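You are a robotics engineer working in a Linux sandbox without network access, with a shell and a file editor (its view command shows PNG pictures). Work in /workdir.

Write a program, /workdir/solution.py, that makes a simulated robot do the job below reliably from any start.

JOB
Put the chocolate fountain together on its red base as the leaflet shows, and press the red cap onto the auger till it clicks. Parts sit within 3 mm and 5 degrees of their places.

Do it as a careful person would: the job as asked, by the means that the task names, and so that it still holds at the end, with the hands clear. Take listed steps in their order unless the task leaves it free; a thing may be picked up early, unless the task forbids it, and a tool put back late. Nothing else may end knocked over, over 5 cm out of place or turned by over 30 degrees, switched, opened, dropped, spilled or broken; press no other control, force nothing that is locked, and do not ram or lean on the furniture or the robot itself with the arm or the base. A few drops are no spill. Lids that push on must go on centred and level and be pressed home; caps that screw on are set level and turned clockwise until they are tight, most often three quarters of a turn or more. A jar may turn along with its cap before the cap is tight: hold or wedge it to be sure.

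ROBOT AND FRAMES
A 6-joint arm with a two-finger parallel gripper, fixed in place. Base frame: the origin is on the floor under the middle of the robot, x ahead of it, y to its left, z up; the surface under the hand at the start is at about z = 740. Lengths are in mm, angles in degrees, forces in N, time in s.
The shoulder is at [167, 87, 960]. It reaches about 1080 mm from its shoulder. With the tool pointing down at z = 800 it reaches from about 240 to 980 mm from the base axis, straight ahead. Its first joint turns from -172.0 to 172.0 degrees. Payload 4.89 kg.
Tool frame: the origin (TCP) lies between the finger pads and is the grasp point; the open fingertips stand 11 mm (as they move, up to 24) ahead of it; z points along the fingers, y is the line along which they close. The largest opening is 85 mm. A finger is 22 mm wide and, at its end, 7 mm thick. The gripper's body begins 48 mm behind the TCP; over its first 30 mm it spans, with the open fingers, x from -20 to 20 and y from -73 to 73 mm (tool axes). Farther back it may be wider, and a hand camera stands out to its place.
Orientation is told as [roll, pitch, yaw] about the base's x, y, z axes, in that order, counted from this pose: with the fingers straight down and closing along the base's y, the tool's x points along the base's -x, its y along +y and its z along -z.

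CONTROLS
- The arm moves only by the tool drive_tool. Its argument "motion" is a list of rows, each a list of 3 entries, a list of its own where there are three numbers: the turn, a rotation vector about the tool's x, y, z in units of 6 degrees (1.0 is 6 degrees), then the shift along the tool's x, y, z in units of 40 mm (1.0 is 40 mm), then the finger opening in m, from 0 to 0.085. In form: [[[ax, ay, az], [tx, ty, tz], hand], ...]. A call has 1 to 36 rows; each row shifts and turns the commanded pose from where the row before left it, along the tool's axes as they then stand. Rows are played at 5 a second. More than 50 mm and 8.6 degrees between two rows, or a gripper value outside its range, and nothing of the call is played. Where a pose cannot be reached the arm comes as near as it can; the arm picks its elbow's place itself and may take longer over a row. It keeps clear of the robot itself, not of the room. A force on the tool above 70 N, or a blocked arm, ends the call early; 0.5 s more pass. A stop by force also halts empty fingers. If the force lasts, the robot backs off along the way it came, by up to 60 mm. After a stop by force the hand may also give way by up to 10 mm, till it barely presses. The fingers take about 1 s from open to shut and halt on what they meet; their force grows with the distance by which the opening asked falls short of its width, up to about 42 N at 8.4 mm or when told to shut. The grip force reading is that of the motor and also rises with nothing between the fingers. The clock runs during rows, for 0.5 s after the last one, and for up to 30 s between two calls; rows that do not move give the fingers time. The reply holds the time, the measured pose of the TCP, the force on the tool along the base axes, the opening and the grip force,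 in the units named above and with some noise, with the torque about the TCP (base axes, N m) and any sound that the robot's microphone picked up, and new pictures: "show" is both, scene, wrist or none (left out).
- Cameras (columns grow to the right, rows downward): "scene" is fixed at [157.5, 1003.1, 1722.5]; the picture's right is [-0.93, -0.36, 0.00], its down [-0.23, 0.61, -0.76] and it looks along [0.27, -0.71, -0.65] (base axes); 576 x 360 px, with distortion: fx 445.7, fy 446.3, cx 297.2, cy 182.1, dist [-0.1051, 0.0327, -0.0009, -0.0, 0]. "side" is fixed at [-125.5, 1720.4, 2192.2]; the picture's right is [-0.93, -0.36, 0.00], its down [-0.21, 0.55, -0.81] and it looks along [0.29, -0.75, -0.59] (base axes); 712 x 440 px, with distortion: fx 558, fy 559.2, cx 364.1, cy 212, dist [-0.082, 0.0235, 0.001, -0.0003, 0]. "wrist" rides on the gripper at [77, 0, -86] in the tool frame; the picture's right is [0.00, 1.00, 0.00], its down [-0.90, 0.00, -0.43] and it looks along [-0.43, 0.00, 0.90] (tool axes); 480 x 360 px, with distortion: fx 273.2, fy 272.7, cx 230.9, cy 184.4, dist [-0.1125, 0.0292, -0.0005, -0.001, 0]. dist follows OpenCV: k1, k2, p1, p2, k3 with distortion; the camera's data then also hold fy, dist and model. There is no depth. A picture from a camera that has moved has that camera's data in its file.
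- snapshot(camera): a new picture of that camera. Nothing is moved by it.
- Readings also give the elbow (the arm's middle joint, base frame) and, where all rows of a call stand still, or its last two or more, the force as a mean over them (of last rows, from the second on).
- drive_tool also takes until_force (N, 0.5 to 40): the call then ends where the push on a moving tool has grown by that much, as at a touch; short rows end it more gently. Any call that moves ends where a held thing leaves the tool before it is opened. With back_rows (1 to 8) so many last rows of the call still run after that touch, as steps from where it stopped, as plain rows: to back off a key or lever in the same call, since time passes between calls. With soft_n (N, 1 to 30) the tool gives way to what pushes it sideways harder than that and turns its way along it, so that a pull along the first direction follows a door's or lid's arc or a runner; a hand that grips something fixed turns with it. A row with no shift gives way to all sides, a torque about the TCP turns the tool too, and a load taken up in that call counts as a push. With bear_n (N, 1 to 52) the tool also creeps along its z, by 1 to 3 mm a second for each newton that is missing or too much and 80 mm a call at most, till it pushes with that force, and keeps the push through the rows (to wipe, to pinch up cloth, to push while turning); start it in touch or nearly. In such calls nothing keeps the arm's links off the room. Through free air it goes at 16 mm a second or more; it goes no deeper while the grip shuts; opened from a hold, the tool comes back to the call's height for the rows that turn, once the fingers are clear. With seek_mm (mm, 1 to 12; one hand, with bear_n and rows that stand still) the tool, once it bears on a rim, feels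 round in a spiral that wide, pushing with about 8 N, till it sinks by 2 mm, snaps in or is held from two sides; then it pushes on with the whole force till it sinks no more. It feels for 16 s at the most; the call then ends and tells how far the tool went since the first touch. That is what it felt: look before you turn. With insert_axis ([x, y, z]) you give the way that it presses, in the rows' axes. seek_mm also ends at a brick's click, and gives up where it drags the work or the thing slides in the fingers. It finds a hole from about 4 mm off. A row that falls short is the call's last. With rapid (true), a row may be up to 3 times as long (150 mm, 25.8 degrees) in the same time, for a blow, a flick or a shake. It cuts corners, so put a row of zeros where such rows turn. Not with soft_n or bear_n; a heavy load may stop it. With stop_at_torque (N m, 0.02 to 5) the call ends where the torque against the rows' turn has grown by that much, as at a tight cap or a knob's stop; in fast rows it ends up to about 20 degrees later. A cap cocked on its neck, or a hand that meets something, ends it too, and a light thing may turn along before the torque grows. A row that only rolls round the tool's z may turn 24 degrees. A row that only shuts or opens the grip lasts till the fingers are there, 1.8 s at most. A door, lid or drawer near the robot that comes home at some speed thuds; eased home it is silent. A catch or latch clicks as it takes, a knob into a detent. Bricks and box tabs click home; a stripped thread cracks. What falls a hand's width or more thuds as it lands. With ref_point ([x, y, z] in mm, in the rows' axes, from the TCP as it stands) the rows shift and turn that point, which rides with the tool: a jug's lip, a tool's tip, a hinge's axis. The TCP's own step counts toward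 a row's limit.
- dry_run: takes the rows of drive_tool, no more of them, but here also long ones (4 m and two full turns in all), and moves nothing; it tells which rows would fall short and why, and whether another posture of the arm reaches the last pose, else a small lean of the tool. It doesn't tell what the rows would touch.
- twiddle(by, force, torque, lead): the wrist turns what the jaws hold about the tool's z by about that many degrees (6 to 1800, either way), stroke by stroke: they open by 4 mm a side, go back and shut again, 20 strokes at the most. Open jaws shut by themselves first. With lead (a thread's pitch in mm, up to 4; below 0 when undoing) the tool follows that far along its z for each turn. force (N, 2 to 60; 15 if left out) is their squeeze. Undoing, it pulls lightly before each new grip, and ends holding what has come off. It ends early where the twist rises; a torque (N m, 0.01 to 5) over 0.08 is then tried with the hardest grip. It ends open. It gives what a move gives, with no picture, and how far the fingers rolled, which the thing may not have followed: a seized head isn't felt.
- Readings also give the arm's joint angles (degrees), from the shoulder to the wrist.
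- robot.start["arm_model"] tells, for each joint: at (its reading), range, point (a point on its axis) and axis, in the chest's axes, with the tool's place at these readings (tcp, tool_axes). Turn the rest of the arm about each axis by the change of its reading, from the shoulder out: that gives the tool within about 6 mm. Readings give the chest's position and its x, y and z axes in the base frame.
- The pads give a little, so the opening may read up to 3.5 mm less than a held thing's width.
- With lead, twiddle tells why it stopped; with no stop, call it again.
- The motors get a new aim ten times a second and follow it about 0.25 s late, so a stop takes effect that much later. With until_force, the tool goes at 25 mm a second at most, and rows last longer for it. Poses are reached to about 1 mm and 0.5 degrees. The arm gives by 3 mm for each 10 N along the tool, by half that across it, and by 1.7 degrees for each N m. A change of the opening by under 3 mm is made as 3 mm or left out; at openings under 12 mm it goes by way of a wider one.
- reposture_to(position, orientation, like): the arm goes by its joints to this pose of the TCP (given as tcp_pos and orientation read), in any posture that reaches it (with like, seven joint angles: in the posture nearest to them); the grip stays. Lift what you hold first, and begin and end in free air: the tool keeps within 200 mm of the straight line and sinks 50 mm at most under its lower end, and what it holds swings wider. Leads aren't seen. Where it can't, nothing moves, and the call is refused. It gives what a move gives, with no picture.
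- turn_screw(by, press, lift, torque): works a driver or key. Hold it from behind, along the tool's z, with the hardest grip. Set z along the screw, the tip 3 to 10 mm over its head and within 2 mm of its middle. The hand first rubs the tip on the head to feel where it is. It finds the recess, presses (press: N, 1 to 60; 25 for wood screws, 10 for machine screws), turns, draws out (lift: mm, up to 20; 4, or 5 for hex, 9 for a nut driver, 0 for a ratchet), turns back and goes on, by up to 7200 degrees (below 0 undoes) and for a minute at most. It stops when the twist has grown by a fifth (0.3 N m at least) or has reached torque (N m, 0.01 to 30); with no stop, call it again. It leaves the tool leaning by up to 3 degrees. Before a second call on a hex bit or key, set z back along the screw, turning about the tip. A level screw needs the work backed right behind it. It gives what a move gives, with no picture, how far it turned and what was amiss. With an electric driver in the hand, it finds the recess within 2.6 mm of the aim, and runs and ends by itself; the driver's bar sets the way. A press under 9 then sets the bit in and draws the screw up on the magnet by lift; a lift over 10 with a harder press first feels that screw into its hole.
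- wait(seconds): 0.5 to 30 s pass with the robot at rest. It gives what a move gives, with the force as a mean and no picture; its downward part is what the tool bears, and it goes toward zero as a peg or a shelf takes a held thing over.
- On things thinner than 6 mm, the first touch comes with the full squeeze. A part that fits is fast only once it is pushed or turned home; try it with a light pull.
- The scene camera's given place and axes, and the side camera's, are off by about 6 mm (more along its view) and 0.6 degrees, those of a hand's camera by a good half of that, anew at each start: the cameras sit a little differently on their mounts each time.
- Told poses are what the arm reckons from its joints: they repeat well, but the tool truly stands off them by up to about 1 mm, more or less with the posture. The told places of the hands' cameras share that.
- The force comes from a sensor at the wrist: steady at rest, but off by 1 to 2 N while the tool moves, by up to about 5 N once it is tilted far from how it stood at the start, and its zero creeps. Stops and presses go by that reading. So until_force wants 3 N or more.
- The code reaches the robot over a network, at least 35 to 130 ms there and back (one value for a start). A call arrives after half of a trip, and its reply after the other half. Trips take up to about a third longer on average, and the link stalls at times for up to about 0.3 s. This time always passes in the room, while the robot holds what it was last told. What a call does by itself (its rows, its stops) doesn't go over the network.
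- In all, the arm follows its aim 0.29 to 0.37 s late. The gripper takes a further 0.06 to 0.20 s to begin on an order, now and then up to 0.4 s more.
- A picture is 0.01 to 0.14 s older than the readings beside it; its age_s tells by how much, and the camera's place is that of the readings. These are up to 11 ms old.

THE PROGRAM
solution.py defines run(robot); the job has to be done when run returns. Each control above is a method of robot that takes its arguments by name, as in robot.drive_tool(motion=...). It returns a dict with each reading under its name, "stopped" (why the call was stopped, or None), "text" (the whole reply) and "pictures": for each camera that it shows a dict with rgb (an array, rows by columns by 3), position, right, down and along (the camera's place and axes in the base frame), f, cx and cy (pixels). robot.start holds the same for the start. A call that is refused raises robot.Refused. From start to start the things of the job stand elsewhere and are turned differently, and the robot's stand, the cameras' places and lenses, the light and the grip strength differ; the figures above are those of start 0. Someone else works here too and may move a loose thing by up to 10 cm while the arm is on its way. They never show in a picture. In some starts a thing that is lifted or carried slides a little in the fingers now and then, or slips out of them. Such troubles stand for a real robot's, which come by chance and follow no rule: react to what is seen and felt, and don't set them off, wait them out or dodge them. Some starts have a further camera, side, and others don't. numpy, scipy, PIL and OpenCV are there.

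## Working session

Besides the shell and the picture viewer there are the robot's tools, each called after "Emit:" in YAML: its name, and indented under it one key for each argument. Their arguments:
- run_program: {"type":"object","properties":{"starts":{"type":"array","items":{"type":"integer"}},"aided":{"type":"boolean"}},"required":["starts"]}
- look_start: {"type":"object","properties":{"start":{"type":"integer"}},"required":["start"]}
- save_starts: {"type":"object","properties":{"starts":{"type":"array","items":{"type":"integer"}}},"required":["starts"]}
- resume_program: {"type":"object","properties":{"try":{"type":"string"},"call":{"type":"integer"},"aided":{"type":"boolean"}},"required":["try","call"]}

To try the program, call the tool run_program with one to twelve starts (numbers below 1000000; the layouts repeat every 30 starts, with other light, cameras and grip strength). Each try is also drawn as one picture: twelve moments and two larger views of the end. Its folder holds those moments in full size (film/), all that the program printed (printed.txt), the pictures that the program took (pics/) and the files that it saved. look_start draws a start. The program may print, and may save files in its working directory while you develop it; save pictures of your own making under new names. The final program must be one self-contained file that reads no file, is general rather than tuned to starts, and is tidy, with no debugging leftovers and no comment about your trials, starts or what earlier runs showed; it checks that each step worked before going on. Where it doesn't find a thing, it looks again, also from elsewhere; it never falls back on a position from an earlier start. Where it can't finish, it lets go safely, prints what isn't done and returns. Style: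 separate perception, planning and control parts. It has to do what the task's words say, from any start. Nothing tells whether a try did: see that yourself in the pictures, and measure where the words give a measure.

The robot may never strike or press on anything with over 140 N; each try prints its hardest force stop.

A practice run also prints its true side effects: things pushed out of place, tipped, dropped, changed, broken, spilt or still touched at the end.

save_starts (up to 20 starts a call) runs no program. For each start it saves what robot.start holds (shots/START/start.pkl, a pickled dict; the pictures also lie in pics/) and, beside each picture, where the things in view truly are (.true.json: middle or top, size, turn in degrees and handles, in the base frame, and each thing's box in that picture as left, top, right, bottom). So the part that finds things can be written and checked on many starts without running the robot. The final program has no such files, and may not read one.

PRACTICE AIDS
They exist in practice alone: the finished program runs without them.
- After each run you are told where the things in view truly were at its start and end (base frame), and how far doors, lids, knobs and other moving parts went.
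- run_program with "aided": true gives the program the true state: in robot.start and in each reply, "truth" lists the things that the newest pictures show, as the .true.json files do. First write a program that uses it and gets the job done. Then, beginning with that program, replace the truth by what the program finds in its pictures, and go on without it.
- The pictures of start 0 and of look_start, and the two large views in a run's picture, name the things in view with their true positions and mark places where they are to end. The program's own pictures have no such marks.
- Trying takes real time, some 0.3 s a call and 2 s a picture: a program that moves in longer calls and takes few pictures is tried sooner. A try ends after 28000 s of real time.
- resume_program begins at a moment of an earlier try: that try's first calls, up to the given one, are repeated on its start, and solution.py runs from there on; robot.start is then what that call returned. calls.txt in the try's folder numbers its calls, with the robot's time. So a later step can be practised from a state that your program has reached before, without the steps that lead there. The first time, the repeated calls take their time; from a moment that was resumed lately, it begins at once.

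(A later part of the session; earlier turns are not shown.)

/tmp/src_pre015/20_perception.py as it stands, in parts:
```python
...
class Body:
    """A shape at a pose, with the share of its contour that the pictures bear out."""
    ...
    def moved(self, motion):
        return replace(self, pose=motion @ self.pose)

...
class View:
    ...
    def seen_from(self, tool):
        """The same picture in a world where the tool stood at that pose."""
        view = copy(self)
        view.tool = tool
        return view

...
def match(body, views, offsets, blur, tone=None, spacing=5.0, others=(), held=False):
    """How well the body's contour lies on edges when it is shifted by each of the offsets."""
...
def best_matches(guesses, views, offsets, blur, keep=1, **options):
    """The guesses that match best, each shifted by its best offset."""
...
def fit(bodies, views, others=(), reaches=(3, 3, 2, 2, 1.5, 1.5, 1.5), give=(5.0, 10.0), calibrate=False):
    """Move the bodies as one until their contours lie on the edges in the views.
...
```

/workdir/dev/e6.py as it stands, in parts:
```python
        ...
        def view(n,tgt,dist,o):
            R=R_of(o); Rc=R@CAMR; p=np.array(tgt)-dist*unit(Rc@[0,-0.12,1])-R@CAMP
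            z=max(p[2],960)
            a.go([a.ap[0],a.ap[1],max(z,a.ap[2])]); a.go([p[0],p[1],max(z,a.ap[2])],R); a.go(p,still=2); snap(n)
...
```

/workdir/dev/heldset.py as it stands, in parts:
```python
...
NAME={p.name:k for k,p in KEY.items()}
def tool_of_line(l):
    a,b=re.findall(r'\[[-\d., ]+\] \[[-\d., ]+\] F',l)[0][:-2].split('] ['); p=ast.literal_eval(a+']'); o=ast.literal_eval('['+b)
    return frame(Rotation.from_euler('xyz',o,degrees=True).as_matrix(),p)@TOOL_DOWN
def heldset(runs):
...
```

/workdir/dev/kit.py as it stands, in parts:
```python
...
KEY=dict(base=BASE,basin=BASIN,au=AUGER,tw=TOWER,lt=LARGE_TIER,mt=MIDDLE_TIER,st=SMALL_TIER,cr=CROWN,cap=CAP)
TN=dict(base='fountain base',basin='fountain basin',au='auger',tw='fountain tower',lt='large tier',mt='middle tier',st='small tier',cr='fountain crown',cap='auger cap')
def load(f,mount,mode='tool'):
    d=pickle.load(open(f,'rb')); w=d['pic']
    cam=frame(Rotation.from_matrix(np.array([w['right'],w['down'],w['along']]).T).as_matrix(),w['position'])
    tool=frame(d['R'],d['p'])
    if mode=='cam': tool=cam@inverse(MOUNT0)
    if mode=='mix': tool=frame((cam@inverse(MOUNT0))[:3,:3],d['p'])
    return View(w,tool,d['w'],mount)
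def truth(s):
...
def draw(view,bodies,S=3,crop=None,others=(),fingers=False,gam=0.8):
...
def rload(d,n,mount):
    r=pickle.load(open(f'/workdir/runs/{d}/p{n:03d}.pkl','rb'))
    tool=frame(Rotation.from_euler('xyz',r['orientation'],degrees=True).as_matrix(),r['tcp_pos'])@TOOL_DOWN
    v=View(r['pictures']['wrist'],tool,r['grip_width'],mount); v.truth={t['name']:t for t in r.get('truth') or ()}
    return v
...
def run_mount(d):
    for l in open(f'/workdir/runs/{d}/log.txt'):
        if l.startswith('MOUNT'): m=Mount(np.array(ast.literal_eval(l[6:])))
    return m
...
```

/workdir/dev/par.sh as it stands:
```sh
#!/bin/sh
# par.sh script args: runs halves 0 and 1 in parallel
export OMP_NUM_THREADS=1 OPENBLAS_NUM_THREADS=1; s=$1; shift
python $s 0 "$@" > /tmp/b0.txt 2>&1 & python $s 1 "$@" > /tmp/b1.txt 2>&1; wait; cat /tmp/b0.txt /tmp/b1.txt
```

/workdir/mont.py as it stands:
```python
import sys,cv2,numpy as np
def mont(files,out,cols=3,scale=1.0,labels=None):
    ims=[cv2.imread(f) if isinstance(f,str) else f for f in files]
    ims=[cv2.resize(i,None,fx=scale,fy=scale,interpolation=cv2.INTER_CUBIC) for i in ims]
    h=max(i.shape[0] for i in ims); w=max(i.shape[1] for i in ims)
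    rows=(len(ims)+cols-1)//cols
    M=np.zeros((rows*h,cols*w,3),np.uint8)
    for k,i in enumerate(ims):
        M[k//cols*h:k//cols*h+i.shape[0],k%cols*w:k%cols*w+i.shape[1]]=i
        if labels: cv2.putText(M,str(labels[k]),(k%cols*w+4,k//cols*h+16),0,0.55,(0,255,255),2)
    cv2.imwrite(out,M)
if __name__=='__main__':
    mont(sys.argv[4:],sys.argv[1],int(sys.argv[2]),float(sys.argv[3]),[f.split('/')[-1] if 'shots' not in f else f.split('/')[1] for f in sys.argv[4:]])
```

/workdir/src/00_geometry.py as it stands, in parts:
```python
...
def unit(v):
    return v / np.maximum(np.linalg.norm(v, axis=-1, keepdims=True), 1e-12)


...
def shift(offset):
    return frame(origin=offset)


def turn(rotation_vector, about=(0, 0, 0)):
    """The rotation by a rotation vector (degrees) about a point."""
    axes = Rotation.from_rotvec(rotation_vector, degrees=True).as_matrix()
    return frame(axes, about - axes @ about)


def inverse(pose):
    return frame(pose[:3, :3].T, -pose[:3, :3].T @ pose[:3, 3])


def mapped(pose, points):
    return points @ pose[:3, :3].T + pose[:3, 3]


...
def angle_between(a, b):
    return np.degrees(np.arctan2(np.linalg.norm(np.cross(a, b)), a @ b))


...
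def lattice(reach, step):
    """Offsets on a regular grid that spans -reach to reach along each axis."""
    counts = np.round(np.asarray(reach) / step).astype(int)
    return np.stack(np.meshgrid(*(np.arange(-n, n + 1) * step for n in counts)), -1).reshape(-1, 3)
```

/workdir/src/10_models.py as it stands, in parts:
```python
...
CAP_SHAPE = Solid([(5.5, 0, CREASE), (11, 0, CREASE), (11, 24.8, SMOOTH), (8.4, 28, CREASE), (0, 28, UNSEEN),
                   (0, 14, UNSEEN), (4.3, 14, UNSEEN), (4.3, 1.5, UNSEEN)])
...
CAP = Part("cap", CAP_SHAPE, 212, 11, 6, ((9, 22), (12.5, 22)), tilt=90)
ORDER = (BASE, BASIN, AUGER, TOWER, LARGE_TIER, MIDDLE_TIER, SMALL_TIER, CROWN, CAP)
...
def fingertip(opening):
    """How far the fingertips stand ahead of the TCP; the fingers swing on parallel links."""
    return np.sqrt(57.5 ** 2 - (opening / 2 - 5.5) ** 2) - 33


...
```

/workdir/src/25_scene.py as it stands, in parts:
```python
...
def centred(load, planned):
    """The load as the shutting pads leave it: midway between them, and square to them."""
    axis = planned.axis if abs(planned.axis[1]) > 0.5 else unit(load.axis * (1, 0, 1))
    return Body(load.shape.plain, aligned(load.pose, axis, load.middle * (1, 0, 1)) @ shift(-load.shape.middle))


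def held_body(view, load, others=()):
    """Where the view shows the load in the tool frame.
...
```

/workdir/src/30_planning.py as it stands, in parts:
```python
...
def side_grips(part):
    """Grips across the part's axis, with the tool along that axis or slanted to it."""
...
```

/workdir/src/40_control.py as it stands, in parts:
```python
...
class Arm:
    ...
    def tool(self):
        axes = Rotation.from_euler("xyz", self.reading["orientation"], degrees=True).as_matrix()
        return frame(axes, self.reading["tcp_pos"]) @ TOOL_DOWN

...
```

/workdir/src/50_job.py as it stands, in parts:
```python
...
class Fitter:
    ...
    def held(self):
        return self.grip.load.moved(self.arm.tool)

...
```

View /workdir/v/a.png

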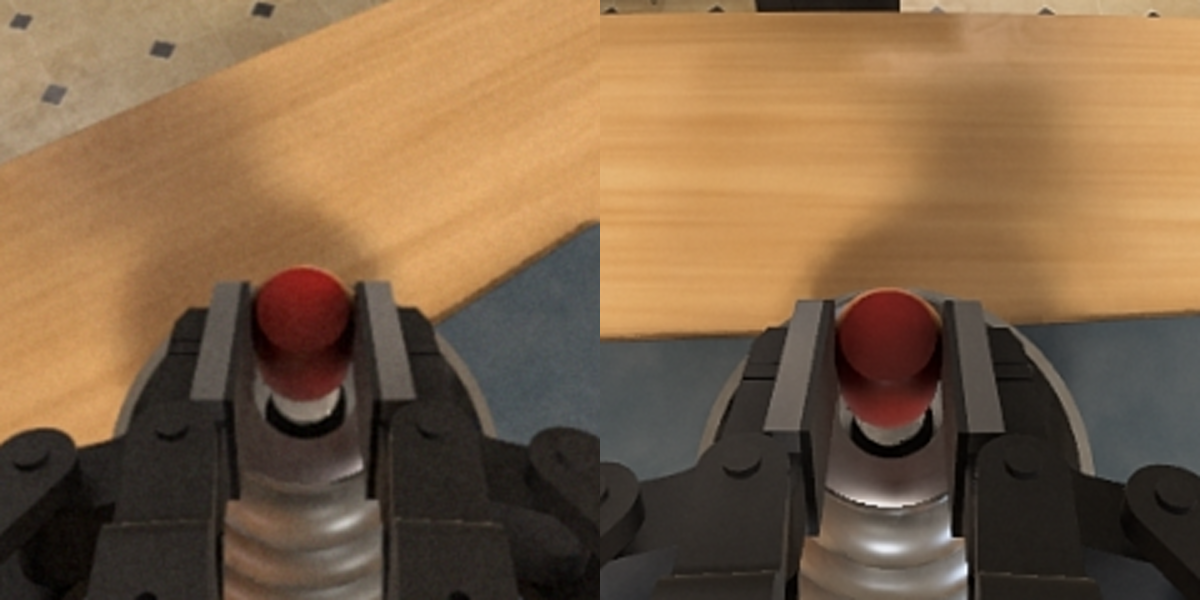

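```bash
cd /workdir && cat dev/heldset.py; cat > /tmp/t4.py <<'EOF'
exec(open('/workdir/dev/kit.py').read())
ims=[]
for d,n in (('015_start306',111),('015_start324',137)):
    v=rload(d,n,run_mount(d))
    gs=[g for g in side_grips(CAP) if np.abs(g.load.axis-[0.82,0,-0.57]).max()<0.02]
    tb=np.array(v.truth['auger cap']['centre']); tm=mapped(inverse(v.tool),tb)
    g=min(gs,key=lambda g:np.linalg.norm(g.load.middle-tm)); print(g.load.middle,tm)
    h=held_body(v,g.load); print(h.middle,h.support)
    for b in (g.load,h): ims.append(draw(v,[b.moved(v.tool)],S=6,crop=50))
mont(ims,'v/a.png',2,1)
EOF
python /tmp/t4.py
```

```text
exec(open('/workdir/dev/kit.py').read())
NAME={p.name:k for k,p in KEY.items()}
def tool_of_line(l):
    a,b=re.findall(r'\[[-\d., ]+\] \[[-\d., ]+\] F',l)[0][:-2].split('] ['); p=ast.literal_eval(a+']'); o=ast.literal_eval('['+b)
    return frame(Rotation.from_euler('xyz',o,degrees=True).as_matrix(),p)@TOOL_DOWN
def heldset(runs):
    out=[]
    for d in runs:
        m=run_mount(d); L=open(f'/workdir/runs/{d}/log.txt').read().split('\n'); last=None; cur=None
        for i,l in enumerate(L):
            mm=re.match(r'   #(\d+)',l)
            if mm and os.path.exists(f'/workdir/runs/{d}/p{int(mm[1]):03d}.pkl'): last=int(mm[1])
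            if l.startswith('inspect'):
                name=l[8:l.index('[')].strip(); v=re.findall(r'\[([-\d. ]+)\]',l); mid,ax=[np.array(x.split(),float) for x in v[:2]]; p=KEY[NAME[name]]
                body=Body(p.shape,aligned(np.eye(4),unit(ax),mid)@shift(-p.shape.middle))
            if l.startswith('pre-grasp') and i+2<len(L) and L[i+2].startswith('   #') and L[i+1].startswith('   #'):
                v=re.findall(r'\[([-\d. ]+)\]',l); b=body.moved(shift(np.array(v[0].split(),float))); load=b.moved(inverse(tool_of_line(L[i+2]))); cur=(NAME[name],centred(load,load)); stage=0
            if l.startswith('gap'): stage=1
            if l.startswith('SETBACK'): cur=None
            if l.startswith('load') and cur: out.append((d,last,cur[0],cur[1],stage,m))
    return out
[-7.56  0.   26.53] [-6.57  0.05 27.92]
[-4.53 -0.01 24.63] 0.4416530645562226
[-7.56  0.   26.53] [-7.3   0.38 27.59]
[-2.97  0.12 16.31] 0.4888311671051223
```

View /workdir/v/a.png

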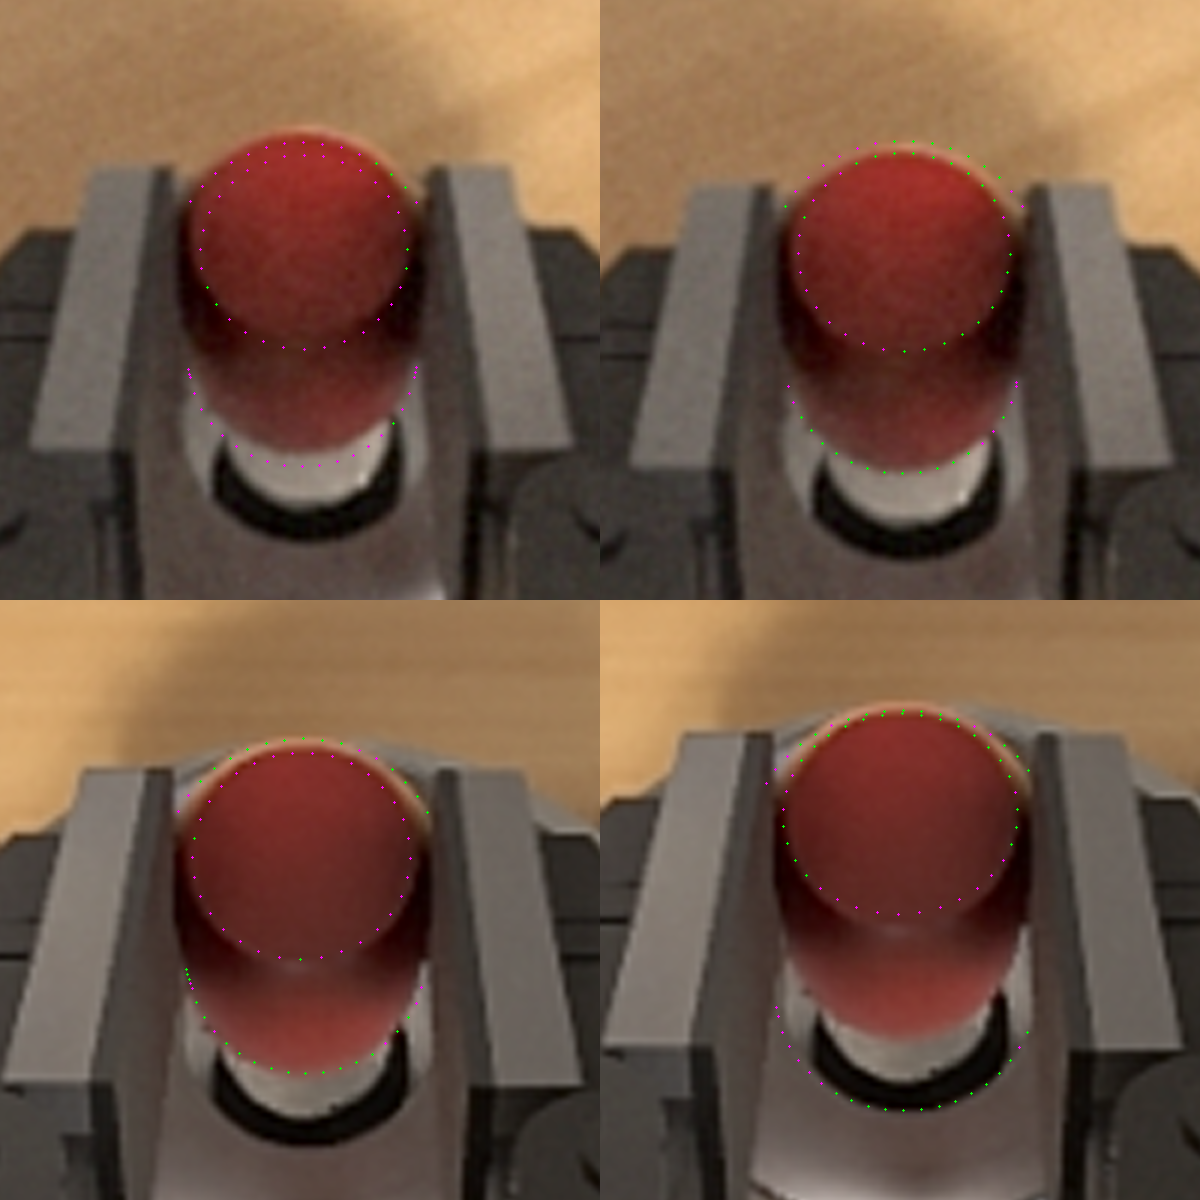

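```bash
cd /workdir && python - <<'EOF'
s=open('dev/heldset.py').read()
s=s.replace("cur=(NAME[name],centred(load,load)); stage=0","cur=(NAME[name],centred(load,load)); cur[1].__dict__['pick']=tool_of_line(L[i+2]); stage=0")
open('dev/heldset.py','w').write(s)
EOF
cat > /tmp/t5.py <<'EOF'
exec(open('/workdir/dev/heldset.py').read())
H=heldset([d.split('/')[-1] for d in sorted(glob.glob('/workdir/runs/01[2345]_start*'))])
print(len(H))
for d,n,k,load,stage,m in H:
    v=rload(d,n,m); t=v.truth.get(TN[k])
    if not t: print(d,n,k,'no truth'); continue
    w=load.moved(v.tool); e=np.array(t['centre'])-w.middle; dt=abs(t['tilt']-angle_between(w.axis,Z))
    if np.linalg.norm(e)>2.2 or dt>2.5 or k=='cap': print(d,n,k.ljust(5),stage,'world',e,'pick',load.pick[:3,:3]@v.tool[:3,:3].T@e,'tilt',t['tilt'],round(angle_between(w.axis,Z),1),'slant',round(angle_between(load.axis,-Z)))
EOF
python /tmp/t5.py
```

```text
329
012_start11 84 lt    0 world [-1.51  0.94  0.45] pick [-1.2   1.29  0.51] tilt 5 0.5 slant 45
012_start11 130 mt    1 world [-1.8  -1.11  0.9 ] pick [-2.13 -0.17  0.85] tilt 9 1.7 slant 25
012_start11 142 mt    0 world [-0.98 -0.48 -2.56] pick [-0.34 -1.37 -2.4 ] tilt 7 0.5 slant 25
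012_start11 154 mt    0 world [-1.55 -0.86  0.89] pick [-1.58 -0.53  1.08] tilt 6 0.8 slant 25
012_start12 92 lt    0 world [ 0.44 -0.53 -4.16] pick [ 0.26 -0.61 -4.16] tilt 0 0.4 slant 45
012_start12 103 lt    0 world [-1.37  0.02 -0.57] pick [-1.41  0.04 -0.44] tilt 5 0.5 slant 45
012_start12 105 lt    0 world [-1.52 -0.01 -0.24] pick [-1.46  0.42 -0.25] tilt 1 5.6 slant 45
012_start13 74 lt    0 world [-0.79  1.06 -2.11] pick [-0.72  1.1  -2.12] tilt 4 1.3 slant 45
012_start15 130 lt    0 world [-0.4   1.39 -0.18] pick [-0.15  1.44 -0.21] tilt 5 1.3 slant 45
012_start15 141 lt    0 world [-0.87 -0.06 -1.91] pick [-0.9   0.11 -1.89] tilt 1 3.5 slant 45
012_start2 79 lt    0 world [-0.88  0.37 -2.39] pick [-0.64 -0.87 -2.34] tilt 4 2.8 slant 45
012_start2 90 lt    0 world [-2.31  1.86  3.83] pick [-1.6   2.24  3.98] tilt 5 0.8 slant 45
012_start2 91 lt    0 world [-1.98  2.09  4.22] pick [-1.99  2.09  4.22] tilt 2 4.7 slant 45
012_start2 102 lt    0 world [-1.87  0.71 -2.77] pick [-1.73  1.41 -2.59] tilt 5 1.2 slant 45
012_start2 103 lt    0 world [-2.08  1.64 -2.46] pick [-2.    1.77 -2.45] tilt 1 3.4 slant 45
012_start2 115 lt    0 world [-1.39  0.87 -2.89] pick [-1.59  1.03 -2.73] tilt 5 0.9 slant 45
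012_start2 117 lt    0 world [-1.28  0.97 -2.89] pick [-1.28  0.95 -2.89] tilt 2 4.4 slant 45
012_start2 129 lt    0 world [-1.85  0.57 -2.89] pick [-1.81  1.13 -2.74] tilt 4 1.9 slant 45
012_start2 130 lt    0 world [-1.03  0.6  -2.53] pick [-1.04  0.6  -2.53] tilt 0 5.9 slant 45
012_start22 74 lt    0 world [-1.35  0.62  0.42] pick [-1.26  0.71  0.55] tilt 6 0.8 slant 45
012_start22 75 lt    0 world [-1.51  0.87  0.89] pick [-1.65  0.57  0.9 ] tilt 2 6.2 slant 45
012_start22 86 lt    0 world [-1.4  -0.09 -1.83] pick [-1.43  0.43 -1.76] tilt 3 2.7 slant 45
012_start23 48 tw    0 world [ 0.4  -0.13 -2.3 ] pick [-1.28 -0.15 -1.95] tilt 3 0.3 slant 35
012_start7 85 lt    0 world [-1.05  0.89 -0.91] pick [-0.86  1.12 -0.85] tilt 5 1.4 slant 45
012_start7 111 mt    0 world [-1.94  0.49  4.19] pick [-1.47  0.32  4.39] tilt 6 0.1 slant 25
012_start8 73 lt    0 world [-0.99  0.64 -1.96] pick [-1.23  0.25 -1.91] tilt 3 0.4 slant 45
012_start8 84 lt    0 world [-2.06  0.58 -1.54] pick [-2.14 -0.67 -1.4 ] tilt 4 1.3 slant 45
012_start8 101 mt    1 world [-0.32 -0.17 -0.12] pick [-0.36 -0.09 -0.1 ] tilt 0 4.0 slant 25
013_start0 72 mt    0 world [ 1.21 -0.45 -5.19] pick [ 0.62 -1.13 -5.19] tilt 3 0.2 slant 25
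013_start11 58 tw    0 world [-0.67 -0.36 -3.54] pick [-0.71 -0.24 -3.54] tilt 0 0.4 slant 0
013_start11 86 mt    0 world [ 0.06 -0.41 -3.68] pick [-0.11 -0.41 -3.68] tilt 1 0.2 slant 25
013_start11 99 st    0 world [ 0.12 -0.58 -3.38] pick [-0.38  0.09 -3.41] tilt 1 0.7 slant 0
013_start11 136 cap   0 world [-0.23 -0.53 -0.38] pick [-0.31  0.15 -0.59] tilt 90 90.2 slant 90
013_start11 151 cap   0 world [2.11 0.84 0.29] pick [ 0.35 -0.05 -2.26] tilt 4 0.2 slant 75
013_start12 73 lt    0 world [ 1.16  0.44 -3.6 ] pick [ 0.96 -0.82 -3.59] tilt 2 0.1 slant 45
013_start12 122 cap   0 world [-0.37  0.27  0.05] pick [0.19 0.27 0.32] tilt 2 0.3 slant 55
013_start16 20 base  0 world [-4.32 -1.35 -0.4 ] pick [-4.32 -1.35 -0.41] tilt 2 7.5 slant 0
013_start16 114 cr    0 world [-1.47 -0.96  0.56] pick [-1.62 -0.71  0.52] tilt 1 3.5 slant 0
013_start16 130 cap   0 world [ 1.2  -0.03 -0.57] pick [-0.45 -0.45 -1.17] tilt 2 0.1 slant 65
013_start16 131 cap   0 world [ 1.29 -0.13 -0.6 ] pick [-0.47 -0.59 -1.22] tilt 1 0.6 slant 65
013_start16 132 cap   0 world [ 1.09  0.57 -1.4 ] pick [-1.4  -0.03 -1.23] tilt 1 0.6 slant 65
013_start19 123 cap   0 world [ 0.09 -0.43 -0.68] pick [0.78 0.02 0.2 ] tilt 2 1.0 slant 45
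013_start2 110 cap   0 world [-0.08 -0.44  0.49] pick [-0.61 -0.25  0.02] tilt 1 0.5 slant 55
013_start22 99 cr    0 world [ 0.19 -0.31 -0.52] pick [ 0.33 -0.18 -0.52] tilt 1 4.6 slant 0
013_start22 112 cap   0 world [ 0.03 -0.09 -0.04] pick [ 0.04 -0.04  0.09] tilt 1 0.1 slant 90
013_start23 71 lt    0 world [-0.09 -0.54 -4.75] pick [ 0.09 -0.27 -4.77] tilt 0 0.3 slant 45
013_start23 128 cap   0 world [-1.27  0.15 -1.94] pick [ 1.5   1.19 -1.32] tilt 1 0.2 slant 55
013_start7 119 cap   0 world [-0.14  0.31  0.35] pick [-0.09 -0.35 -0.32] tilt 1 0.2 slant 90
013_start8 109 cap   0 world [ 0.28  0.12 -0.61] pick [-0.25 -0.59 -0.24] tilt 1 0.2 slant 55
014_start207 22 basin 0 world [-0.15 -0.47 -2.97] pick [ 0.04 -0.49 -2.97] tilt 0 0.1 slant 0
014_start209 72 mt    0 world [ 0.4   0.21 -2.72] pick [ 0.4   0.27 -2.71] tilt 1 0.3 slant 25
015_start303 20 base  0 world [-4.38 -0.4  -0.7 ] pick [-4.38 -0.4  -0.71] tilt 1 8.0 slant 0
015_start303 140 cap   0 world [-0.99  1.18  0.5 ] pick [-0.23  0.51 -1.52] tilt 1 0.3 slant 65
015_start304 85 mt    0 world [ 2.38  0.04 -6.28] pick [ 1.62 -1.69 -6.29] tilt 3 0.1 slant 25
015_start304 124 cap   0 world [-0.48 -0.02  0.9 ] pick [-0.85 -0.54 -0.22] tilt 0 0.1 slant 90
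015_start306 111 cap   0 world [-0.63  0.41 -0.44] pick [ 0.37  0.21 -0.76] tilt 1 0.1 slant 55
015_start309 35 basin 0 world [-0.15 -0.07 -4.21] pick [-0.11 -0.16 -4.21] tilt 0 0.1 slant 0
015_start309 122 cap   0 world [ 1.83 -0.09 -0.3 ] pick [ 0.08 -0.26 -1.84] tilt 0 1.4 slant 75
015_start318 48 tw    0 world [-0.81  0.68 -2.37] pick [-0.87  0.64 -2.36] tilt 1 0.3 slant 25
015_start318 66 lt    1 world [-1.82  0.3   0.47] pick [-0.99  1.54  0.5 ] tilt 8 0.3 slant 45
015_start320 112 cap   0 world [ 0.96 -0.12  1.03] pick [ 1.02  0.44 -0.88] tilt 1 1.3 slant 55
015_start324 73 mt    0 world [ 1.57 -0.   -7.44] pick [ 1.   -1.15 -7.45] tilt 3 0.2 slant 25
015_start324 111 cr    0 world [ 1.1   0.23 -2.18] pick [ 0.46 -1.03 -2.17] tilt 2 0.6 slant 35
015_start324 112 cr    0 world [ 0.76 -0.04 -2.36] pick [ 0.12 -0.46 -2.44] tilt 9 6.3 slant 35
015_start324 126 cap   0 world [-1.66 -0.13 -2.73] pick [-1.07 -0.31 -3.  ] tilt 91 89.7 slant 90
015_start324 137 cap   0 world [-0.71  0.38  0.53] pick [ 0.09  0.67 -0.7 ] tilt 1 0.3 slant 55
015_start328 144 cap   0 world [ 0.63 -0.76  0.56] pick [ 0.36 -0.41 -1.  ] tilt 1 0.1 slant 90
015_start329 110 cap   0 world [ 0.19 -0.24  0.83] pick [-0.52 -0.64  0.31] tilt 1 1.0 slant 65
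```

```bash
cd /workdir && cat > dev/t_held2.py <<'EOF'
exec(open('/workdir/dev/heldset.py').read())
H=heldset([d.split('/')[-1] for d in sorted(glob.glob('/workdir/runs/01[345]_start*'))])
RED=copy(CAP_SHAPE.plain); RED.tone='red'
def est(view,load,down,others):
    others=[o.moved(inverse(view.tool)) for o in others]; views=[view.seen_from(np.eye(4))]
    ways=unit(np.linspace(down,-view.tool[2,:3],5)*(1,0,1))
    offsets=np.concatenate([np.arange(-1,20,0.5)[:,None]*w for w in ways])
    sc=match(load,views,offsets,1.5,others=others,held=True,spacing=3.0)*(1-0.008*np.linalg.norm(offsets,axis=1))
    s0=load.moved(shift(offsets[sc.argmax()]))
    slid=fit([s0],views,others,give=(0.3,0.3,0.3,0.1,0.2,0.01))[0]
    pinch=Z*(fingertip(view.opening)-8)
    guesses=[load.moved(turn(swing*Y,pinch)) for swing in np.arange(-30,31,2.5)]
    swung=best_matches(guesses,views,lattice((12,0,12),1.5),3.0,keep=3,others=others,held=True)
    swung=max((fit([b],views,others,reaches=(5,4,3,2,2,1.5,1.5),give=(2,0.3,2,0.1,2,0.1))[0] for b in [*swung,slid]),key=lambda b:b.support)
    return s0,slid,swung
for d,n,k,load,stage,m in H[int(sys.argv[1])::2]:
    if stage or k=='base': continue
    v=rload(d,n,m); t=v.truth.get(TN[k]); p=KEY[k]
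    if not t: continue
    c=np.array((v.truth.get('fountain base') or v.truth.get('fountain basin') or t)['centre'])
    stack=[Body(q.shape.plain,shift((c[0],c[1],749+q.seat))) for q in ORDER[:ORDER.index(p)]]
    def err(b):
        w=b.moved(v.tool); e=w.middle-np.array(t['centre']); return '%4.1f %4.1f %3.0f'%(np.hypot(*e[:2]),e[2],abs(angle_between(w.axis,Z)-t['tilt']))
    for kk,l in [(k,load)]+([('capred',Body(RED,load.pose))] if k=='cap' else []):
        s0,slid,sw=est(v,l,-load.pick[2,:3],stack)
        print(kk.ljust(6),d,n,'| plan',err(load),'| grid',err(s0),'| slid %.2f'%slid.support,err(slid),'| swung x%.2f'%(sw.support/slid.support),err(sw),flush=True)
EOF
time dev/par.sh dev/t_held2.py | sort > /tmp/held.txt; python - <<'EOF'
import re,numpy as np,collections
R=collections.defaultdict(list)
for l in open('/tmp/held.txt'):
    v=[float(x) for x in re.findall(r'-?\d+\.?\d*',l.split('|',1)[1])]; R[l.split()[0]].append(v)
    if l.startswith('cap') or v[7]>1.6 or abs(v[8])>1.8 or v[10]>1.2: print(l.rstrip())
for k,v in R.items():
    v=np.array(v); print(k,len(v),'rms',np.sqrt((v**2).mean(0)).round(1),'max',np.abs(v).max(0).round(2))
EOF
```

```text
au     013_start11 46 | plan  0.6  1.1   0 | grid  0.6  1.6   0 | slid 0.28  1.2  1.6   0 | swung x1.52  1.9  0.7   1
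au     013_start17 47 | plan  0.2  1.2   0 | grid  0.2  2.2   0 | slid 0.38  0.2  2.1   0 | swung x1.04  1.7  0.9   0
au     013_start7 35 | plan  0.3  1.6   0 | grid  0.3  2.1   0 | slid 0.42  0.8  2.0   0 | swung x1.11  1.7  1.5   1
au     015_start320 34 | plan  0.7 -0.4   0 | grid  0.7  0.1   0 | slid 0.30  1.2 -0.0   0 | swung x1.43  1.5 -0.2   1
au     015_start328 53 | plan  0.9  0.1   0 | grid  0.9 -11.4   0 | slid 0.43  1.1 -11.5   0 | swung x1.29  2.1  9.6   1
basin  013_start10 22 | plan  1.3  0.1   0 | grid  1.3 -0.4   0 | slid 0.59  1.7 -0.0   0 | swung x1.01  1.8  0.0   0
basin  014_start200 22 | plan  0.9  0.0   1 | grid  0.9  0.0   1 | slid 0.57  1.8  0.4   0 | swung x1.03  1.8  0.4   0
basin  015_start320 20 | plan  1.0 -0.2   0 | grid  1.0 -0.7   0 | slid 0.59  1.9 -0.2   0 | swung x1.00  1.9 -0.1   0
cap    013_start11 136 | plan  0.6  0.4   0 | grid  0.4 -0.1   0 | slid 0.27  0.6  0.0   0 | swung x2.16  4.4 -6.1   0
cap    013_start11 151 | plan  2.3 -0.3   4 | grid  1.8 -0.5   4 | slid 0.37  1.8 -0.5   4 | swung x1.38 11.3 -5.4   4
cap    013_start12 122 | plan  0.5 -0.1   2 | grid  1.4 -0.1   2 | slid 0.62  1.3 -0.1   2 | swung x1.06  0.9 -0.1   1
cap    013_start16 130 | plan  1.2  0.6   2 | grid  0.4  0.5   2 | slid 0.56  0.5  0.8   2 | swung x1.19  1.7  0.9   1
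cap    013_start16 131 | plan  1.3  0.6   0 | grid  0.5  0.6   0 | slid 0.46  0.6  0.7   0 | swung x1.10  0.8  0.5   0
cap    013_start16 132 | plan  1.2  1.4   0 | grid  1.2  0.6   0 | slid 0.52  1.2  0.6   0 | swung x1.09  1.7  0.5   0
cap    013_start19 123 | plan  0.4  0.7   1 | grid  0.4  1.6   1 | slid 0.44  0.3  1.6   1 | swung x1.13  1.4 14.8  15
cap    013_start2 110 | plan  0.4 -0.5   0 | grid  0.4 -0.5   0 | slid 0.56  0.4 -0.4   0 | swung x1.07  0.7  0.0   3
cap    013_start22 112 | plan  0.1  0.0   1 | grid  0.4  0.2   1 | slid 0.51  0.4  0.2   1 | swung x1.20  1.4  1.1   0
cap    013_start23 128 | plan  1.3  1.9   1 | grid  1.3  1.4   1 | slid 0.40  1.2  1.5   1 | swung x1.09  1.2  2.0   1
cap    013_start7 119 | plan  0.3 -0.3   1 | grid  0.7  0.0   1 | slid 0.44  0.8 -0.0   1 | swung x1.31  1.5  0.6   0
cap    013_start8 109 | plan  0.3  0.6   1 | grid  0.3  0.4   1 | slid 0.57  0.3  0.5   1 | swung x1.11  0.6  0.8   1
cap    015_start303 140 | plan  1.5 -0.5   1 | grid  1.5 -0.0   1 | slid 0.36  1.5  0.0   1 | swung x1.37  1.9  0.7   2
cap    015_start304 124 | plan  0.5 -0.9   0 | grid  1.0 -0.2   0 | slid 0.46  1.0 -0.2   0 | swung x1.20  1.5  0.4   1
cap    015_start306 111 | plan  0.8  0.4   1 | grid  0.8  0.9   1 | slid 0.41  0.7  1.0   1 | swung x1.14  8.8 14.2  14
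cap    015_start309 122 | plan  1.8  0.3   1 | grid  0.4  0.2   1 | slid 0.62  0.5  0.1   1 | swung x1.07  0.7  0.2   1
cap    015_start320 112 | plan  1.0 -1.0   0 | grid  1.0 -1.0   0 | slid 0.49  1.0 -0.9   0 | swung x1.04  4.6 -0.4   2
cap    015_start324 126 | plan  1.7  2.7   1 | grid  1.1 -0.7   1 | slid 0.55  1.2 -0.6   1 | swung x1.06  1.0 -0.0   1
cap    015_start324 137 | plan  0.8 -0.5   1 | grid  0.8 -0.0   1 | slid 0.41  0.8  0.0   1 | swung x1.29  7.6 12.9  10
cap    015_start328 144 | plan  1.0 -0.6   1 | grid  1.0 -0.6   1 | slid 0.48  1.0 -0.6   1 | swung x1.13  0.9 -0.3   1
cap    015_start329 110 | plan  0.3 -0.8   0 | grid  0.4 -0.1   0 | slid 0.44  0.4 -0.1   0 | swung x1.13  0.8  0.5   1
capred 013_start11 136 | plan  0.6  0.4   0 | grid  0.7  1.4   0 | slid 0.29  0.6  1.3   0 | swung x1.47  7.3 -10.5   0
capred 013_start11 151 | plan  2.3 -0.3   4 | grid  2.3  0.7   4 | slid 0.12  2.3  0.7   4 | swung x2.63 11.0  5.5   6
capred 013_start12 122 | plan  0.5 -0.1   2 | grid  8.8 -0.3   2 | slid 0.28  8.8 -0.2   2 | swung x1.13  2.6 -1.2   8
capred 013_start16 130 | plan  1.2  0.6   2 | grid  1.9  0.5   2 | slid 0.18  1.9  0.5   2 | swung x2.67  8.7  1.7   1
capred 013_start16 131 | plan  1.3  0.6   0 | grid  1.9  0.5   0 | slid 0.19  1.9  0.6   0 | swung x2.53  3.9  1.4   0
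capred 013_start16 132 | plan  1.2  1.4   0 | grid  6.8  1.2   0 | slid 0.38  6.8  1.3   0 | swung x1.31  8.5  1.3   1
capred 013_start19 123 | plan  0.4  0.7   1 | grid  0.4 -2.3   1 | slid 0.44  0.5 -2.3   1 | swung x1.17  0.6 -4.3   0
capred 013_start2 110 | plan  0.4 -0.5   0 | grid  3.0 -0.5   0 | slid 0.44  3.0 -0.7   1 | swung x1.08  2.4 -0.7   0
capred 013_start22 112 | plan  0.1  0.0   1 | grid  0.4 -0.3   1 | slid 0.47  0.5 -0.3   1 | swung x1.05  0.6 -0.4   0
capred 013_start23 128 | plan  1.3  1.9   1 | grid  0.3 -2.8   1 | slid 0.34  0.4 -2.8   1 | swung x1.29  0.3 -4.2   2
capred 013_start7 119 | plan  0.3 -0.3   1 | grid  0.2 -0.5   1 | slid 0.45  0.4 -0.6   1 | swung x1.12  0.6 -0.1   1
capred 013_start8 109 | plan  0.3  0.6   1 | grid  4.3  0.5   1 | slid 0.38  4.2  0.3   1 | swung x1.14  4.1  0.5   1
capred 015_start303 140 | plan  1.5 -0.5   1 | grid  0.5 -1.6   1 | slid 0.26  0.4 -1.5   1 | swung x1.39  2.4  3.7   6
capred 015_start304 124 | plan  0.5 -0.9   0 | grid  0.5 -0.9   0 | slid 0.44  0.4 -0.9   0 | swung x1.12  0.5 -1.1   1
capred 015_start306 111 | plan  0.8  0.4   1 | grid  0.3 -2.9   1 | slid 0.20  0.3 -2.9   1 | swung x2.12  1.9  7.5  28
capred 015_start309 122 | plan  1.8  0.3   1 | grid  0.7  0.2   1 | slid 0.12  0.7  0.2   1 | swung x3.05 10.9  3.8   7
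capred 015_start320 112 | plan  1.0 -1.0   0 | grid  4.6 -1.1   0 | slid 0.35  4.6 -1.1   0 | swung x1.36  1.6 -2.4   9
capred 015_start324 126 | plan  1.7  2.7   1 | grid  1.7 -2.3   1 | slid 0.41  1.7 -2.3   1 | swung x1.13  2.5 -5.2   1
capred 015_start324 137 | plan  0.8 -0.5   1 | grid  0.4 -2.4   1 | slid 0.26  0.3 -2.4   1 | swung x1.46  0.4 -2.3   4
capred 015_start328 144 | plan  1.0 -0.6   1 | grid  0.1 -0.5   1 | slid 0.13  0.1 -0.4   1 | swung x1.13  0.1 -0.2   1
capred 015_start329 110 | plan  0.3 -0.8   0 | grid  0.6 -1.8   0 | slid 0.34  0.6 -1.8   0 | swung x1.02  0.3 -0.2   0
cr     013_start11 112 | plan  0.7  0.7   1 | grid  0.7  1.2   1 | slid 0.38  0.9  1.3   1 | swung x1.23  2.7 -2.3   0
cr     013_start12 110 | plan  1.1  0.9   0 | grid  1.1 -0.1   0 | slid 0.34  1.0  0.0   0 | swung x1.35  4.0 -2.4   2
cr     013_start16 114 | plan  1.8 -0.6   3 | grid  1.8 -1.1   3 | slid 0.35  1.9 -0.9   2 | swung x1.11  3.9 -2.6   1
cr     013_start22 99 | plan  0.4  0.5   4 | grid  0.4 -0.5   4 | slid 0.38  0.5 -0.3   4 | swung x1.26  1.7  1.7   1
cr     015_start324 112 | plan  0.8  2.4   3 | grid  0.8  2.4   3 | slid 0.57  0.3  2.3   3 | swung x1.05  0.1  1.4   0
lt     013_start11 72 | plan  0.8  0.3   0 | grid  0.8 -0.2   0 | slid 0.63  1.7  0.0   0 | swung x1.04  1.9  0.1   0
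lt     013_start12 73 | plan  1.2  3.6   2 | grid  1.3 -1.4   2 | slid 0.49  0.6 -1.3   2 | swung x1.29  0.4  1.0   0
lt     014_start209 60 | plan  0.3  1.2   1 | grid  0.3  1.2   1 | slid 0.45  0.5  1.4   1 | swung x1.23  0.7  2.1   0
mt     013_start0 72 | plan  1.3  5.2   3 | grid  1.3  2.2   3 | slid 0.50  0.7  2.1   3 | swung x1.55  0.0  2.0   0
mt     013_start10 73 | plan  1.8 -0.4   0 | grid  1.8 -0.9   0 | slid 0.59  1.7 -0.8   0 | swung x1.05  1.5 -0.4   1
mt     014_start209 72 | plan  0.4  2.7   1 | grid  0.4  2.7   1 | slid 0.65  0.4  2.3   1 | swung x1.06  0.5  1.7   0
mt     015_start304 85 | plan  2.4  6.3   3 | grid  2.4  7.3   3 | slid 0.28  2.3  7.3   3 | swung x2.71  1.1  1.7   0
mt     015_start324 73 | plan  1.6  7.4   3 | grid  1.6  5.4   3 | slid 0.35  1.2  5.5   3 | swung x2.17  0.3  1.0   0
st     013_start10 86 | plan  0.4  0.7   0 | grid  0.4  1.7   0 | slid 0.48  0.7  1.7   0 | swung x1.21  1.4  0.6   0
st     013_start11 99 | plan  0.6  3.4   0 | grid  0.6  1.9   0 | slid 0.39  1.1  1.9   0 | swung x1.68  2.0 -0.3   0
au 28 rms [0.6 0.7 0.4 0.6 2.5 0.4 0.4 0.8 2.5 0.4 1.1 1.3 2.  0.8] max [ 1.2   1.6   1.    1.2  11.4   1.    0.45  1.2  11.5   1.    1.52  2.1
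  9.6   1.  ]
basin 65 rms [0.6 1.  0.6 0.6 0.5 0.6 0.6 0.9 0.7 0.5 1.  0.9 0.7 0.5] max [1.4  4.2  1.   1.4  1.2  1.   0.67 1.9  1.4  1.   1.06 1.9  1.4  1.  ]
cap 21 rms [1.1 0.9 1.3 0.9 0.7 1.3 0.5 0.9 0.7 1.3 1.2 4.  5.6 5.2] max [ 2.3   2.7   4.    1.8   1.6   4.    0.62  1.8   1.6   4.    2.16 11.3
 14.8  15.  ]
capred 21 rms [1.1 0.9 1.3 3.  1.5 1.3 0.3 3.  1.5 1.3 1.7 4.9 3.8 7.2] max [ 2.3   2.7   4.    8.8   2.9   4.    0.47  8.8   2.9   4.    3.05 11.
 10.5  28.  ]
cr 18 rms [0.8 1.  1.5 0.8 0.9 1.5 0.5 0.8 0.9 1.4 1.1 1.9 1.7 0.9] max [1.8  2.4  4.   1.8  2.4  4.   0.6  1.9  2.3  4.   1.35 4.   2.6  2.  ]
lt 22 rms [0.7 1.3 0.7 0.7 0.7 0.7 0.6 0.8 0.8 0.8 1.1 0.9 1.1 0.6] max [1.2  4.7  2.   1.3  1.4  2.   0.74 1.7  1.5  2.   1.29 1.9  2.1  1.  ]
mt 22 rms [1.  2.6 1.2 1.  2.1 1.2 0.6 1.1 2.2 1.2 1.3 0.9 1.1 0.5] max [2.4  7.4  3.   2.4  7.3  3.   0.78 2.3  7.3  3.   2.71 1.5  2.   1.  ]
st 18 rms [0.6 0.9 0.7 0.6 1.  0.7 0.6 0.8 1.  0.7 1.1 1.  0.6 0.6] max [1.1  3.4  1.   1.1  1.9  1.   0.7  1.4  1.9  1.   1.68 2.   1.3  1.  ]
tw 23 rms [0.7 1.1 0.8 0.7 0.8 0.8 0.6 0.7 0.8 0.7 1.1 0.8 1.1 0.6] max [1.3  3.5  1.   1.3  1.5  1.   0.66 1.3  1.7  1.   1.17 1.3  2.1  1.  ]
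real	0m40.370s
user	1m17.140s
sys	0m0.836s
```

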